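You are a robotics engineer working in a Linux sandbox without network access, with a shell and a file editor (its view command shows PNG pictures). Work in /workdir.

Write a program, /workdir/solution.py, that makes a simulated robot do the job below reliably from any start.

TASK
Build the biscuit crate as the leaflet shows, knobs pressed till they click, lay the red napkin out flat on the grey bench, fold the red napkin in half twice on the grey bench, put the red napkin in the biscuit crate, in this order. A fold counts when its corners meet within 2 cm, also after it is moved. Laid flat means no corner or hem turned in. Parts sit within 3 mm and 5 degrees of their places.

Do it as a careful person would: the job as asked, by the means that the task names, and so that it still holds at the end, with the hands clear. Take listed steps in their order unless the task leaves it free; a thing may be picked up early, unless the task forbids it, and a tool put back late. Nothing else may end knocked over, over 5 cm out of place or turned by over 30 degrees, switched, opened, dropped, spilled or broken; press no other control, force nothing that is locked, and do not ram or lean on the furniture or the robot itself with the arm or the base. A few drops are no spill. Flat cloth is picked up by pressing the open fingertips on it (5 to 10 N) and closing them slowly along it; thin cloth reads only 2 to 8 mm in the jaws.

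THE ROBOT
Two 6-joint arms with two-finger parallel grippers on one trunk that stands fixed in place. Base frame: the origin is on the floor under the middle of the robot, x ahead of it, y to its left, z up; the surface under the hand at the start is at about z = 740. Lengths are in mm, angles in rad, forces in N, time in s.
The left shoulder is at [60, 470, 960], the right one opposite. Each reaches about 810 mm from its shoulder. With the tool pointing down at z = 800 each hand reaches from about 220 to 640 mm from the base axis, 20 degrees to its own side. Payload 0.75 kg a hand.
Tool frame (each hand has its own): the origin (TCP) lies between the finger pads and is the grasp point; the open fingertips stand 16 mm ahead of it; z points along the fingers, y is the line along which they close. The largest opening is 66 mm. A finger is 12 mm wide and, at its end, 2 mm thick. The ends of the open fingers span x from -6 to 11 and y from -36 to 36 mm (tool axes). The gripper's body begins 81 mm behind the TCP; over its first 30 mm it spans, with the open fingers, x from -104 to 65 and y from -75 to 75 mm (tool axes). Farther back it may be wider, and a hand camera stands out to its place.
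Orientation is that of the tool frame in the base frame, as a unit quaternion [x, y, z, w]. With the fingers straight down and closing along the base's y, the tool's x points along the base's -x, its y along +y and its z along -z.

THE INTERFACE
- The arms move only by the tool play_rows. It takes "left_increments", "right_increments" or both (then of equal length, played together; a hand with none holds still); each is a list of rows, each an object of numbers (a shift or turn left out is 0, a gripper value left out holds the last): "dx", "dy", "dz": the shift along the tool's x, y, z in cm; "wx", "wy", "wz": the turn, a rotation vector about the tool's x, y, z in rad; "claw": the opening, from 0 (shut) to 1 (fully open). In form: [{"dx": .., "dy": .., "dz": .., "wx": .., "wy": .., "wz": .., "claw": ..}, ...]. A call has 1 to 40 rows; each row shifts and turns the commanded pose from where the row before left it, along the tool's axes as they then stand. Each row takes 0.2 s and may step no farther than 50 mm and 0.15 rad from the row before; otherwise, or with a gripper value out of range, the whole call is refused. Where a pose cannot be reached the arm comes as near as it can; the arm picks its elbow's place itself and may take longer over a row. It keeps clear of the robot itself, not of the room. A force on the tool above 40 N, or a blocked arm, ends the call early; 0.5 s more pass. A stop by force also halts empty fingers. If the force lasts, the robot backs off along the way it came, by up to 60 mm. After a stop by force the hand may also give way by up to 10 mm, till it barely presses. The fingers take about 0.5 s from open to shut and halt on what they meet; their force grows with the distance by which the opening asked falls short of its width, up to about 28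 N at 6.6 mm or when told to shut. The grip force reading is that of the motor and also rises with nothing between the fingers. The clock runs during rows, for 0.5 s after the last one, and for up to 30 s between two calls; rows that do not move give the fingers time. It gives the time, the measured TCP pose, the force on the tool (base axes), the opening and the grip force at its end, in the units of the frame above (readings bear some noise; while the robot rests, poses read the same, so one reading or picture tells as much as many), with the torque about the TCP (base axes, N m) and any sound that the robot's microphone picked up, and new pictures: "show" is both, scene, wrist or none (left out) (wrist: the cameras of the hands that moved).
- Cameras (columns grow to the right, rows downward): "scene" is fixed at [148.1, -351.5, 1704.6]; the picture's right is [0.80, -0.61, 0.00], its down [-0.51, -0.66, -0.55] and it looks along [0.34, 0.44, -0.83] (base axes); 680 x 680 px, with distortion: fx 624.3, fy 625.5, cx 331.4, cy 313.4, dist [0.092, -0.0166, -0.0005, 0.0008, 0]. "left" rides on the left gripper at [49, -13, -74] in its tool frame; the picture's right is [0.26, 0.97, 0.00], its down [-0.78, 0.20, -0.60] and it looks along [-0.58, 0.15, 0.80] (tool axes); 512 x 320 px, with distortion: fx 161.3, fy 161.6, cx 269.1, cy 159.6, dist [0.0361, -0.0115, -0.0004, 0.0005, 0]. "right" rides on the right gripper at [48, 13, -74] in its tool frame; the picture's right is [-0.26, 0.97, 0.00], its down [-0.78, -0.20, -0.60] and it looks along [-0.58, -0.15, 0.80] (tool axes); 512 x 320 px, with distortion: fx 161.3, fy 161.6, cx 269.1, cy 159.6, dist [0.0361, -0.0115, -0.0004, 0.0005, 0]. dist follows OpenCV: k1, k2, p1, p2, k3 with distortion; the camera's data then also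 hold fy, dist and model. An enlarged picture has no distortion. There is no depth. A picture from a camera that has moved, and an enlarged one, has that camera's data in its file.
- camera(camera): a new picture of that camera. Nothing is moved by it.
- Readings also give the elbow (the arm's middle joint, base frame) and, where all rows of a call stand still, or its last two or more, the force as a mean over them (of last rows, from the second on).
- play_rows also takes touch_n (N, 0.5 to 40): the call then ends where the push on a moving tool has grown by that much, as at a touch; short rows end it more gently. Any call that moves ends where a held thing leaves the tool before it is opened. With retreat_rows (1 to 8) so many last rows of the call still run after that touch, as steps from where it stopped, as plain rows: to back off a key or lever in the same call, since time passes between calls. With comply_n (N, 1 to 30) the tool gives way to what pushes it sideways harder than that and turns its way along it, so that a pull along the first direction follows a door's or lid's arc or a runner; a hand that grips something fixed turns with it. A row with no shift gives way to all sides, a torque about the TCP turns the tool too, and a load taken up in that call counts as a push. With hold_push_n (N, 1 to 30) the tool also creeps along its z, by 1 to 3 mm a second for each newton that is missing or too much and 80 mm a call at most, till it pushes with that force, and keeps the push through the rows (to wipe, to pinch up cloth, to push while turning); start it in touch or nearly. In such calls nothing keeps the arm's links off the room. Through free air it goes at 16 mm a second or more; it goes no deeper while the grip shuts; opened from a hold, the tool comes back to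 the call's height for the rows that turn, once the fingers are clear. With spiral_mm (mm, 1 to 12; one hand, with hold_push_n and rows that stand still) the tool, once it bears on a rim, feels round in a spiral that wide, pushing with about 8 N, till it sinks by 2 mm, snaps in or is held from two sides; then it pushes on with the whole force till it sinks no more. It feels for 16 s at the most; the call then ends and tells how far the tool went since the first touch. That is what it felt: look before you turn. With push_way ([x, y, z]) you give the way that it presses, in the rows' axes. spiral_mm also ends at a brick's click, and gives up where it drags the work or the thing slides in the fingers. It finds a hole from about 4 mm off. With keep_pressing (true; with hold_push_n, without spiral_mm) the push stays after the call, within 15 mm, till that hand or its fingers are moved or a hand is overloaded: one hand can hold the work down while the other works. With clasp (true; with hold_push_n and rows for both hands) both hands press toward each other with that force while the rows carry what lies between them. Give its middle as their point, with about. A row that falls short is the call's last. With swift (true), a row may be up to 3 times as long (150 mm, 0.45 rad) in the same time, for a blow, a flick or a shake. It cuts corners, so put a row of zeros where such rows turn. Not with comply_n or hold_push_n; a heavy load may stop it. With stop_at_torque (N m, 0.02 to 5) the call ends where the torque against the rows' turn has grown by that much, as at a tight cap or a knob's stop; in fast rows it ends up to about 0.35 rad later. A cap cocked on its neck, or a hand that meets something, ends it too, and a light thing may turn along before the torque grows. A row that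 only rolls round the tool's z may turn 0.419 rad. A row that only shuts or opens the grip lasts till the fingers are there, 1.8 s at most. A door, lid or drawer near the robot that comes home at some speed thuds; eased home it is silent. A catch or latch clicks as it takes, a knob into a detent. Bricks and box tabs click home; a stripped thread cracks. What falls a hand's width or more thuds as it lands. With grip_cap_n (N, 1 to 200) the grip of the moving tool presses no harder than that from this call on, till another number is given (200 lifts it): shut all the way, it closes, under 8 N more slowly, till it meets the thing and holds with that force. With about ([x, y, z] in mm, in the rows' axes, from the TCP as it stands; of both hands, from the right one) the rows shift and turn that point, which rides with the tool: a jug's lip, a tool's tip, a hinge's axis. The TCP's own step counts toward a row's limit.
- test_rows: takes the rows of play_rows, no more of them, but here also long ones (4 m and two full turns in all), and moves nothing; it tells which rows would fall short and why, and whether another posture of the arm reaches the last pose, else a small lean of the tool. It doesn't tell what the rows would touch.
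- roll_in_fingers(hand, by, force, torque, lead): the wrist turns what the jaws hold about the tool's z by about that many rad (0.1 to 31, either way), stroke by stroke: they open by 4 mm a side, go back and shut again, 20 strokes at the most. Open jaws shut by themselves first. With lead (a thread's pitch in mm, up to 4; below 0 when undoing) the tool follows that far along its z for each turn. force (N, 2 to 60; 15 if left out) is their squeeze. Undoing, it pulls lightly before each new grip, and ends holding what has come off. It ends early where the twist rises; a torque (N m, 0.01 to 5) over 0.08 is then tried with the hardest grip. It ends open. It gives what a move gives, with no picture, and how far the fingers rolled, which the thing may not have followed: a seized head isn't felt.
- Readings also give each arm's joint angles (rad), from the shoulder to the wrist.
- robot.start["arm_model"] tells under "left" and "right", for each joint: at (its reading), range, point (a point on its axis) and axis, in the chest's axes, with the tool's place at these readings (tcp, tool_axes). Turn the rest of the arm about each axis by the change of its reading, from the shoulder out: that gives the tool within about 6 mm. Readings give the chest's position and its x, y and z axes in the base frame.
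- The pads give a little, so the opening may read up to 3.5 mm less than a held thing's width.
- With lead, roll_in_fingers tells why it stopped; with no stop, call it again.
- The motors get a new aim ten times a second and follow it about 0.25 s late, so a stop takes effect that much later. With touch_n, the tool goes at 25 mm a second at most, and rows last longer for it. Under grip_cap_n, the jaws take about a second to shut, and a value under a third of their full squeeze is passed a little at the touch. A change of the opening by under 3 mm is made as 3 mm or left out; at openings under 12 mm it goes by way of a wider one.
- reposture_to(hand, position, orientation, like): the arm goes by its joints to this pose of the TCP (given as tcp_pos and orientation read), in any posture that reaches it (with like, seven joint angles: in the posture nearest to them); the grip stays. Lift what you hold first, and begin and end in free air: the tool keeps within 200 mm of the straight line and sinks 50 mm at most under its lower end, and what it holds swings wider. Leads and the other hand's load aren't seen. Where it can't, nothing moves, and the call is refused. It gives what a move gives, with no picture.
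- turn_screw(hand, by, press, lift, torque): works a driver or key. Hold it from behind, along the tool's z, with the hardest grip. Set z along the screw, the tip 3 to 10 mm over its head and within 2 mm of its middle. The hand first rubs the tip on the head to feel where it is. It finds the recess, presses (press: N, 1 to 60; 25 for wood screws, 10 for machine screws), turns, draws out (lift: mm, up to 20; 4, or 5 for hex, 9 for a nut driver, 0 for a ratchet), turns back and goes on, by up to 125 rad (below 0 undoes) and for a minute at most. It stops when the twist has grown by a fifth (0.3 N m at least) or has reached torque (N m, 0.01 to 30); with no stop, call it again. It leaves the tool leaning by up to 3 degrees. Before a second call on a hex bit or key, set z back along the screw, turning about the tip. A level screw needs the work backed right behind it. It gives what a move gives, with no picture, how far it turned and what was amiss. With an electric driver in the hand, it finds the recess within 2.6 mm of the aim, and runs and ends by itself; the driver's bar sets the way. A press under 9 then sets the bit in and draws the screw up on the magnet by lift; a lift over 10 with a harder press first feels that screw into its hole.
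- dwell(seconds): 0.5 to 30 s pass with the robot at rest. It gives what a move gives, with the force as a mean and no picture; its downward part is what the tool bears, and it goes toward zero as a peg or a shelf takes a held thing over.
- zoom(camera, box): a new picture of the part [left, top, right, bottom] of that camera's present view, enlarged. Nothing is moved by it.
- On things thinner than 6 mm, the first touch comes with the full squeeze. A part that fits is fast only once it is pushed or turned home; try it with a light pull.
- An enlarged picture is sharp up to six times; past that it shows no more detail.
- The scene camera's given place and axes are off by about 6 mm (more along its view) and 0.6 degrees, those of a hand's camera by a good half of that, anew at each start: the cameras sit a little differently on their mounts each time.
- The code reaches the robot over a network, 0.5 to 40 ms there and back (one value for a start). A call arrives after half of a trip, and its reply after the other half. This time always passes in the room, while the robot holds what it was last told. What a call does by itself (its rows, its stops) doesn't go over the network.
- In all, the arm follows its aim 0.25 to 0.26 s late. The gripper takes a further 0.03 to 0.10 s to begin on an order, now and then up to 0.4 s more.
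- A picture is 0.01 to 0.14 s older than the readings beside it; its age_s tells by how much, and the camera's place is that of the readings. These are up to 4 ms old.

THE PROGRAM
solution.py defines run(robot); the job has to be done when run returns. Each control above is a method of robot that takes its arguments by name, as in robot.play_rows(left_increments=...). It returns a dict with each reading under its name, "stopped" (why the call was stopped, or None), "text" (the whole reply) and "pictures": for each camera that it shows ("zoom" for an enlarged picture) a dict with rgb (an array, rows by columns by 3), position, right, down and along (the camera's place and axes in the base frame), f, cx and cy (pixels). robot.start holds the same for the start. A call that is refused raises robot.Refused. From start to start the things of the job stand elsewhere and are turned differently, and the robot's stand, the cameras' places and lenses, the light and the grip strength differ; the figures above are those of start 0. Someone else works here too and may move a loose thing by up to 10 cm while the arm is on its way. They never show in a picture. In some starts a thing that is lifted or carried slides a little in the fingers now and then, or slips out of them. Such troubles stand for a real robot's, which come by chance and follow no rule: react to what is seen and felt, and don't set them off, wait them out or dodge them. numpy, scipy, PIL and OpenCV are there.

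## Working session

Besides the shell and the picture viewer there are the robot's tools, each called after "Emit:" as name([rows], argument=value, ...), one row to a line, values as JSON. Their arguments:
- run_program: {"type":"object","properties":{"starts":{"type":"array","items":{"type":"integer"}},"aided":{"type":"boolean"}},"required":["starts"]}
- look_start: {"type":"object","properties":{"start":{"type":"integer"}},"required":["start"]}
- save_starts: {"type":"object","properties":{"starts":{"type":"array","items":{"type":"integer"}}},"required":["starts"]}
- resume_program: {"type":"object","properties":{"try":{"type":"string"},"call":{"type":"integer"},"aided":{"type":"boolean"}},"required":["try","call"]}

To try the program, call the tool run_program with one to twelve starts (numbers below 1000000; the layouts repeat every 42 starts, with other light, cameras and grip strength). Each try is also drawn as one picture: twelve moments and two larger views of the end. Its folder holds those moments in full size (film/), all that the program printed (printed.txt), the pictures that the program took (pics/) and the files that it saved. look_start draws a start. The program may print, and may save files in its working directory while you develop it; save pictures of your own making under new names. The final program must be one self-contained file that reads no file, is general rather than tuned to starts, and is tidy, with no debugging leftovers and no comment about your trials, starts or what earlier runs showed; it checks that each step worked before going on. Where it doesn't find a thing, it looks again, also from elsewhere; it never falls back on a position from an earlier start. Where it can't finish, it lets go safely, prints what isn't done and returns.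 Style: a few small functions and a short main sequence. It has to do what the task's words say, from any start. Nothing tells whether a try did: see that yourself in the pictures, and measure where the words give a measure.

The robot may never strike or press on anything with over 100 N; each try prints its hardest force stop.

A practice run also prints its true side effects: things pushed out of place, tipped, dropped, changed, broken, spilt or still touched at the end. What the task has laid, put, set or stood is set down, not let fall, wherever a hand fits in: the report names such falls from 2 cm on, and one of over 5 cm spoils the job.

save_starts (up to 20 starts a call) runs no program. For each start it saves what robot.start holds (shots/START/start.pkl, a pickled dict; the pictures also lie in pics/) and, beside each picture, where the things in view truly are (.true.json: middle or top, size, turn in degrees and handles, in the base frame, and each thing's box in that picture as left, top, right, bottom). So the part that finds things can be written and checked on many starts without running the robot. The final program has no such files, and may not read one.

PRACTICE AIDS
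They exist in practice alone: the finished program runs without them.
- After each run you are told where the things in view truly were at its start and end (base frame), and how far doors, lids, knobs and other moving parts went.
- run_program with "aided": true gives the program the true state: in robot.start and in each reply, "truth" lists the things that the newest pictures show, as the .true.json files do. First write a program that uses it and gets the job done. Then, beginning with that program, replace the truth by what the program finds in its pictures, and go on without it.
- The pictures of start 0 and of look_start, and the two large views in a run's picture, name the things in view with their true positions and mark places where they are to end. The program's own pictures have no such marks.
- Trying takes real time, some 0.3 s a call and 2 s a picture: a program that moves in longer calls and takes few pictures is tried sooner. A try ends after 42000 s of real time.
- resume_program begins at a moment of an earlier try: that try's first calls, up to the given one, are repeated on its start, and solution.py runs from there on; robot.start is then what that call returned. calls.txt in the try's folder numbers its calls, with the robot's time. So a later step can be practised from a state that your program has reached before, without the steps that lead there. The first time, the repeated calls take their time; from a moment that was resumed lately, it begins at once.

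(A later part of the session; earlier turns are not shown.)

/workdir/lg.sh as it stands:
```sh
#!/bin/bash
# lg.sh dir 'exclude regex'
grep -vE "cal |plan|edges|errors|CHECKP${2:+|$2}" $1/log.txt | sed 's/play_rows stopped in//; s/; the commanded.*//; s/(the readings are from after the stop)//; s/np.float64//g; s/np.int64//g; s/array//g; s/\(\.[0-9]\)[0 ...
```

```bash
cd /workdir; for s in 5 27; do echo "=== $s"; awk '/CHECKPOINT room/{f=1} f' runs/093_start$s/log.txt > tmp/x/log.txt 2>/dev/null || { mkdir -p tmp/x; awk '/CHECKPOINT room/{f=1} f' runs/093_start$s/log.txt > tmp/x/log.txt; }; ./lg.sh tmp/x 'straddle|take best|CORNERS|NAP hung|NAP kite|NAP hang2' | head -110; done
```

```text
=== 5
 691 #648    NAP round [[632, -284, 741], [616, -335, 768], [626, -456, 797], [716, -330, 741]] 0.20 798.00
 691 #648    squares 6 area 0.21
 691 #648    tips [21.3  7.  37.1  7.3] off 496.18
 691 #648 take hem inf None 0
 714 #659    STOP  row 4 (right hand): the held thing left the tool
 716 #660   SCOOPED 30.00 [2.1] [2.1] [1.9]
 741 #669 KITE 368.23 [301.  41. 741.] [(0.09, 377)] flanks 0 hems 1
 763 #679   JAM left 7.50
 772 #682    STOP  row 4 (left hand): the held thing left the tool
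 773 #683   SCOOPED 30.00 [7.3] [2.1] [1.1]
 787 #687    NAP tri [[584, -143, 787], [534, 90, 740], [557, 239, 741], [487, 102, 741]] 0.37 787.00
 792 #692 apex [454.  83. 741.] []
 796 #695 apex [454.  83. 741.] []
 822 #705 KITE 381.49 [304.   63.5 741. ] [(0.11, 390)] flanks 0 hems 5
 843 #715    STOP  row 11 (left hand): the held thing left the tool
 846 #717   SCOOPED 30.00 [2.6] [2.1] [0.8]
 860 #721    NAP tri [[583, -139, 793], [519, 55, 741], [587, 235, 741], [468, 88, 741]] 0.40 793.00
 865 #726 apex [436.  65. 741.] [(0.14, ([430.,  88.]))]
 886 #736    STOP  row 11 (left hand): the held thing left the tool
 889 #738   SCOOPED 30.00 [2.1] [2.3] [2.1]
 889 #738 lay out [-9, 75]
 913 #750    NAP round [[292, -137, 745], [527, -165, 741], [642, 132, 741], [327, 174, 741]] 0.90 781.00
 913 #750    squares 60 area 0.93
 913 #750    tips [27.2 32.4  4.2 20.3] off 87.12
 919 #754    NAP round [[292, -137, 745], [527, -165, 741], [642, 132, 741], [327, 174, 741]] 0.90 781.00
 919 #754    squares 60 area 0.93
 919 #754    tips [26.  32.3  2.4 20.3] off 85.42
 919 #754 take hem 4.43 [(([336.1, 179. , 741. ]), -108.0), (([ 288.6, -134.9,  741. ]), 84.1)] 6
 942 #767    STOP  row 7 (right hand): the force on the tool passed its limit at 52 N 
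 944 #768    STOP  row 4 (left hand): the held thing left the tool
 944 #768   JAM right 7.30
 948 #771    STOP  row 4 (right hand): the held thing left the tool
 950 #772   SCOOPED 30.00 [2.1, 3.4] [2.1, 1.8] [0.1, 1.1]
 973 #792    NAP round [[285, -150, 745], [528, -165, 741], [641, 134, 741], [314, 172, 741]] 0.89 766.00
 973 #792    squares 59 area 0.92
 973 #792    tips [56.2 35.4  4.3  4.1] off 82.80
 973 #792 take hem inf [(([293.5, 141.2, 741. ]), -6.0), (([598.1, 128. , 741. ]), -102.0)] 4
 992 #808    NAP round [[285, -150, 745], [528, -165, 741], [641, 134, 741], [314, 172, 741]] 0.89 766.00
 992 #808    squares 59 area 0.92
 992 #808    tips [14.7 37.8  4.5  1.8] off 85.38
 992 #808 take hem 3.40 [(([293.5, 141.2, 741. ]), -6.0), (([ 285.8, -141.5,  741. ]), 87.1)] 6
1016 #821    STOP  row 7 (right hand): the force on the tool passed its limit at 49 N 
1017 #822   JAM left 7.00
1021 #825    STOP  row 3 (left hand): the held thing left the tool
1023 #826   SCOOPED 30.00 [2.1, 1.8] [2.1, 2.1] [16.4, 2.8]
1023 #826 lay out [-5, 88]
1026 #828    STOP  row 3 (right hand): the held thing left the tool
1049 #839    NAP round [[331, -148, 741], [584, -159, 741], [626, 173, 741], [320, 161, 741]] 0.87 771.00
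1049 #839    squares 50 area 0.90
1049 #839    tips [14.1  2.9  3.2  3.5] off 48.90
1049 #839 STRETCH [2, 0] [-4, -4, 26, 16] [-18.7 -10.6  52.9   1.9  16.3   7.5   4.1  -5.8]
1073 #855    NAP round [[312, -157, 741], [585, -159, 741], [635, 172, 741], [325, 159, 741]] 0.90 769.00
1073 #855    squares 58 area 0.93
1073 #855    tips [ 7.7 38.   3.2  1.9] off 49.08
1073 #855 STRETCH [3, 1] [-6, -6, 1, 21] [ 3.  -2.6 53.1  3.6  8.3  8.9  1.2 -0.5]
1097 #871    NAP round [[306, -157, 741], [639, -150, 741], [633, 183, 741], [318, 157, 741]] 0.99 750.00
1097 #871    squares 64 area 1.03
1097 #871    flat: ripple 9.51 missing 5.40 [7. 7.]
1101 #875    NAP laid1 [[306, -157, 741], [639, -150, 741], [633, 183, 741], [318, 157, 741]] 0.99 750.00
1101 #875       gaps laid1 [333, 472, 314, 333, 444, 316]
1101 #875    squares 64 area 1.03
1101 #875    flat: ripple 9.38 missing 5.40 [7. 7.]
1124 #888    STOP  row 11 (left hand): the held thing left the tool
1127 #890   SCOOPED 30.00 [2.3, 2.1] [1.8, 1.8] [24.0, 0.7]
1127 #891     up l p [302.4 134.4 775.4] err [-1.9  1.1 -3.8] [0.4 0.5 0. ] F [-1.5  1.  -7.6] w 1.80
1127 #892     up r p [ 303.9 -150.   774.7] err [-2.  -0.5 -2.9] [-0.4  0.1 -0.2] F [-2.1 -0.1 -7.1] w 1.80
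1127 #893    NAP scooped [[315, -161, 773], [612, -145, 741], [602, 189, 741], [318, 159, 760]] 0.90 777.00
1127 #893       gaps scooped [299, 454, 320, 334, 423, 286]
1127 #894 far [ 596.9 -155.8  741. ] [587.1 167.4 741. ]
1135 #896    NAP over [[574, -146, 756], [604, -142, 741], [614, 188, 741], [564, 172, 744]] 0.47 771.00
1135 #896       gaps over [34, 337, 318, 330, 317, 53]
1135 #897     over l p [546.5 148.7 762.1] err [-1.9  0.1 -2.9] [ 0.3  0.2 -0.3] F [ 1.5 -3.2  4.6] w 1.80
1135 #898     over r p [ 553.1 -137.   758.5] err [-2.5 -0.8 -4.8] [-0.5  0.7 -0.1] F [-0.5  1.2  3.7] w 1.80
1138 #901    NAP out [[600, -145, 746], [599, -146, 741], [626, 185, 741], [601, 163, 761]] 0.48 761.00
1138 #901       gaps out [5, 331, 308, 332, 310, 39]
1146 #907    NAP laid2 [[600, -145, 746], [599, -146, 741], [626, 185, 741], [601, 163, 761]] 0.48 761.00
1146 #907       gaps laid2 [5, 331, 308, 332, 310, 39]
1146 #907 NEAT 2 [-14.2  -4.2  14.5  17.5] squares 31 regular 22 [10.9 11.1 12.5 13.4 13.6 13.6]
1146 #907 RETRY stow_napkin the napkin is not neatly folded
1157 #920    NAP round [[600, -145, 746], [599, -146, 741], [626, 185, 741], [601, 163, 761]] 0.48 761.00
1157 #920    squares 30 area 0.49
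1157 #920    tips [1.1 1.4 9.8 5. ] off 166.22
1178 #930    STOP  row 7 (left hand): the force on the tool passed its limit at 50 N 
1181 #932   SCOOPED 30.00 [5.7] [2.6] [2.1]
1202 #941 KITE 290.63 [428.5 -46.  741. ] [(0.14, 292), (0.18, 156), (0.19, 88)] flanks 0 hems 6
1223 #951    STOP  row 9 (right hand): the held thing left the tool
1226 #953   SCOOPED 22.76 [2.3] [2.1] [2.2]
1254 #965 KITE 393.98 [325.   99.5 741. ] [] flanks 0 hems 0
1281 #975 KITE 366.08 [383.5 107.  741. ] [] flanks 0 hems 0
1309 #985 KITE 393.64 [343. 113. 741.] [] flanks 0 hems 0
1330 #995    STOP  row 10 (left hand): the held thing left the tool
1333 #997   SCOOPED 25.06 [2.1] [1.8] [0.9]
1361 #1009 KITE 378.13 [ 418. -139.  741.] [(0.2, 109)] flanks 0 hems 0
1386 #1019 KITE 373.26 [340. -85. 741.] [(0.2, 109)] flanks 0 hems 0
1412 #1029 KITE 363.19 [ 418.  -122.5  741. ] [(0.19, 107)] flanks 0 hems 0
1433 #1039   JAM right 8.80
1442 #1042    STOP  row 4 (right hand): the held thing left the tool
1443 #1043   SCOOPED 28.36 [7.8] [1.8] [1.3]
1472 #1055 KITE 396.17 [370. 134. 741.] [] flanks 0 hems 0
1498 #1065 KITE 415.44 [436.  186.5 741. ] [] flanks 0 hems 0
1514 #1074    NAP round [[576, -199, 773], [392, 3, 743], [426, 209, 741], [420, -69, 741]] 0.44 773.00
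1514 #1074    squares 21 area 0.47
1514 #1074    tips [132.5  38.4  19.  110.1] off 285.96
1514 #1074 take hem inf None 0
1537 #1085    STOP  row 5 (left hand): the held thing left the tool
1538 #1086   SCOOPED 30.00 [3.4] [2.3] [1.4]
1559 #1095 KITE 390.69 [ 371.5 -128.5  741. ] [(0.16, 202)] flanks 1 hems 0
1580 #1105    STOP  row 11 (right hand): the held thing left the tool
1583 #1107   SCOOPED 30.00 [2.6] [2.3] [1.4]
1583 #1107 lay out [-75, -25]
=== 27
 720 #618    NAP round [[580, -295, 741], [607, -216, 743], [726, -303, 743], [630, -442, 779]] 0.26 794.00
 720 #618    squares 11 area 0.29
 720 #618    tips [ 10.4  28.9 103.6  20. ] off 375.59
 720 #618 take hem inf None 0
 740 #628    STOP  row 7 (right hand): the force on the tool passed its limit at 40 N 
 744 #630   SCOOPED 30.00 [2.4] [2.4] [2.7]
 768 #639 KITE 356.77 [307.   30.5 741. ] [(0.18, 370)] flanks 0 hems 2
 791 #650    STOP  row 3 (left hand): the held thing left the tool
 792 #651   SCOOPED 30.00 [2.6] [1.8] [0.8]
 807 #655    NAP tri [[539, 97, 741], [584, -146, 780], [407, -78, 741], [565, 169, 741]] 0.38 795.00
 812 #660 apex [394. -73. 741.] [(0.17, ([379., -67.]))]
 834 #670    STOP  row 11 (left hand): the held thing left the tool
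 837 #672   SCOOPED 30.00 [2.0] [2.0] [27.0]
 837 #672 lay out [-59, 75]
 860 #682    NAP round [[580, -24, 741], [287, -178, 751], [292, 114, 748], [462, 178, 743]] 0.71 778.00
 860 #682    squares 44 area 0.74
 860 #682    tips [  8.    1.3   4.5 101.4] off 160.62
 860 #682 take hem 2.16 [(([278.1, 129. , 741. ]), -76.0), (([ 315.5, -172.2,  741. ]), 113.9)] 6
 885 #695    STOP  row 11 (left hand): the held thing left the tool
 886 #696    STOP  row 2 (right hand): the held thing left the tool
 889 #698   SCOOPED 30.00 [2.8, 2.2] [2.8, 2.2] [1.6, 0.4]
 889 #698 lay out [-82, 108]
 912 #708    NAP round [[615, -91, 741], [288, -162, 746], [323, 154, 741], [496, 189, 741]] 0.81 776.00
 912 #708    squares 57 area 0.84
 912 #708    tips [ 6.   4.5 44.6 66.3] off 113.93
 912 #708 take hem 2.69 [(([287.5, 130.7, 741. ]), -6.0), (([ 316.4, -165.5,  741. ]), 93.9)] 6
 937 #721   JAM left 9.20
 946 #724    STOP  row 3 (right hand): the held thing left the tool
 948 #725   SCOOPED 30.00 [8.4, 4.4] [2.2, 1.8] [1.6, 1.8]
 948 #725 lay out [-8, 92]
 971 #735    NAP round [[552, -167, 741], [295, -155, 744], [329, 159, 741], [546, 150, 741]] 0.77 763.00
 971 #735    squares 51 area 0.81
 971 #735    tips [0.9 0.8 5.  1. ] off 63.34
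 971 #735 STRETCH [2, 0] [-1, 9, 49, 41] [ -4.7  -5.5  67.3   2.4  57.2  19.1 -13.2   1.9]
 993 #749    NAP round [[624, -156, 741], [294, -156, 745], [360, 145, 741], [596, 167, 741]] 0.92 764.00
 993 #749    squares 63 area 0.96
 993 #749    tips [ 4.9  0.5  3.1 36.9] off 27.38
 993 #749 STRETCH [3, 1] [7, 2, 7, 19] [ -4.6  -8.9  -4.4  -8.7  10.2   1.9 -31.4   7.3]
1015 #763    NAP round [[615, -161, 750], [286, -149, 745], [336, 148, 741], [587, 168, 741]] 0.90 758.00
1015 #763    squares 63 area 0.94
1015 #763    tips [2.6 3.4 6.1 4.8] off 21.93
1015 #763 STRETCH [2, 0] [4, 1, 18, 4] [  3.6 -12.6   6.4  -3.9  25.9   6.  -11.9   0. ]
1036 #777    NAP round [[622, -163, 747], [290, -159, 744], [349, 140, 741], [613, 168, 741]] 0.94 761.00
1036 #777    squares 63 area 0.98
1036 #777    tips [2.4 0.9 0.7 9.6] off 16.85
1036 #777 STRETCH [3, 0] [-2, -3, -4, 4] [ -0.6  -4.4  -1.7  -0.2   0.3   5.1 -20.9   2.4]
1056 #791    NAP round [[620, -154, 747], [289, -161, 744], [332, 141, 741], [589, 176, 741]] 0.94 757.00
1056 #791    squares 63 area 0.97
1056 #791    tips [ 2.4  2.2  4.2 11.1] off 19.17
1056 #791 STRETCH [2, 1] [-4, -1, 4, -2] [  0.1  -2.4   0.3 -10.7  23.2  -3.   -1.    1.9]
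1078 #805    NAP round [[621, -163, 747], [289, -159, 744], [343, 135, 741], [610, 168, 741]] 0.96 759.00
1078 #805    squares 63 area 0.99
1078 #805    tips [ 2.9  1.8  1.3 22.9] off 33.91
1078 #805 take hem 3.22 [(([357.9, 164.9, 741. ]), -93.0), (([ 289. , -132.5,  741. ]), 0.0)] 18
1106 #819    STOP  row 3 (left hand): the held thing left the tool
1108 #820   SCOOPED 30.00 [3.0, 3.0] [2.4, 2.0] [1.2, 0.5]
1108 #820 lay out [-83, 10]
1131 #830    NAP round [[614, -82, 741], [289, -164, 743], [302, 143, 742], [516, 203, 741]] 0.81 778.00
1131 #830    squares 53 area 0.85
1131 #830    tips [ 6.4  1.7  3.2 59.9] off 103.69
1131 #830 take hem 2.82 [(([273. ,  97.9, 741. ]), 9.9), (([ 317.9, -165.5,  741. ]), 93.9)] 11
1157 #843    STOP  row 11 (left hand): the held thing left the tool
1160 #845   SCOOPED 30.00 [2.0, 2.0] [1.8, 1.8] [1.2, 1.7]
1160 #845 lay out [5, 89]
1183 #855    NAP round [[566, -166, 741], [280, -135, 749], [318, 165, 741], [556, 114, 745]] 0.74 783.00
1183 #855    squares 48 area 0.77
1183 #855    tips [ 1.8  2.2 32.2  4.5] off 52.39
1183 #855 take hem 2.31 [(([351.9, 172.6, 741. ]), -112.0), (([ 308.7, -144.5,  741. ]), 81.9)] 14
1209 #868   JAM right 9.80
1218 #871    STOP  row 4 (left hand): the held thing left the tool
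1219 #872   SCOOPED 30.00 [3.6, 8.8] [2.0, 1.8] [2.7, 2.0]
1219 #872 lay out [-105, 89]
1242 #882    NAP round [[564, -135, 741], [300, -157, 741], [296, 173, 741], [531, 180, 741]] 0.77 783.00
1242 #882    squares 51 area 0.78
1242 #882    tips [ 2.1  8.2 24.6  6.6] off 90.53
1242 #882 take hem 1.86 [(([295. , 136.7, 741. ]), 5.9), (([ 300. , -132.8,  741. ]), 7.9)] 12
1267 #895   JAM left 7.60
1271 #898    STOP  row 3 (left hand): the held thing left the tool
1273 #899   SCOOPED 30.00 [3.2, 2.8] [1.0, 2.0] [0.0, 1.1]
1297 #912    STOP  row 2 (right hand): the held thing left the tool
1299 #913   SCOOPED 30.00 [3.2] [1.8] [1.6]
1323 #923 KITE 347.97 [415. 104. 741.] [] flanks 0 hems 0
1350 #933 KITE 380.44 [304.  62. 741.] [(0.13, 386)] flanks 0 hems 8
1373 #944    STOP  row 3 (left hand): the held thing left the tool
1374 #945   SCOOPED 30.00 [2.6] [2.0] [0.8]
1389 #949    NAP tri [[495, 79, 741], [571, -174, 789], [320, -18, 741], [534, 176, 741]] 0.61 789.00
1394 #954 apex [329.5 -29.5 741. ] [(0.09, ([320., -25.]))]
1415 #964   JAM left 10.00
1421 #967   SCOOPED 30.00 [2.0] [2.0] [1.1]
1421 #967 lay out [-96, 75]
1445 #977    NAP round [[534, -150, 741], [276, -164, 741], [289, 160, 744], [548, 170, 741]] 0.85 773.00
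1445 #977    squares 62 area 0.89
1445 #977    tips [1.5 3.6 4.  2.9] off 55.23
1445 #977 STRETCH [3, 1] [12, -8, 17, 40] [ 9.2  3.2 50.1 -4.3 59.2 -4.5  4.8 23.5]
1467 #991    NAP round [[589, -155, 741], [322, -155, 741], [310, 171, 741], [553, 171, 745]] 0.82 772.00
1467 #991    squares 56 area 0.86
1467 #991    tips [ 2.6  4.1 25.8  2.3] off 44.66
1467 #991 STRETCH [2, 0] [5, -8, 41, 16] [-35.   -5.7   2.5 -12.2  48.7  -9.2 -16.7   7.4]
1489 #1005    NAP round [[559, -165, 741], [299, -146, 741], [343, 176, 741], [606, 162, 741]] 0.86 755.00
1489 #1005    squares 56 area 0.89
1489 #1005    tips [0.5 1.4 3.  2.8] off 44.63
1489 #1005 STRETCH [3, 1] [0, -10, 9, 27] [-11.4 -16.4  29.9  10.4  -9.9  10.7 -48.6  -6.2]
1511 #1019    NAP round [[592, -156, 741], [325, -167, 741], [304, 160, 741], [596, 173, 741]] 0.88 758.00
1511 #1019    squares 61 area 0.91
1511 #1019    tips [1.8 0.5 0.9 1.5] off 32.26
1511 #1019 STRETCH [2, 0] [-1, -7, 16, 9] [-36.3   4.6  -1.5  -7.1  16.   -5.8 -11.8  12.1]
1533 #1033    NAP round [[560, -165, 741], [294, -155, 741], [319, 176, 741], [617, 163, 741]] 0.90 758.00
1533 #1033    squares 62 area 0.94
1533 #1033    tips [1.6 2.7 2.2 0.9] off 24.91
1533 #1033 STRETCH [3, 1] [-7, -12, 2, 12] [ -6.3  -8.7  28.9  10.3  -3.8   7.8 -26.1  -7.2]bash: tmp/x/log.txt: No such file or directory
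```

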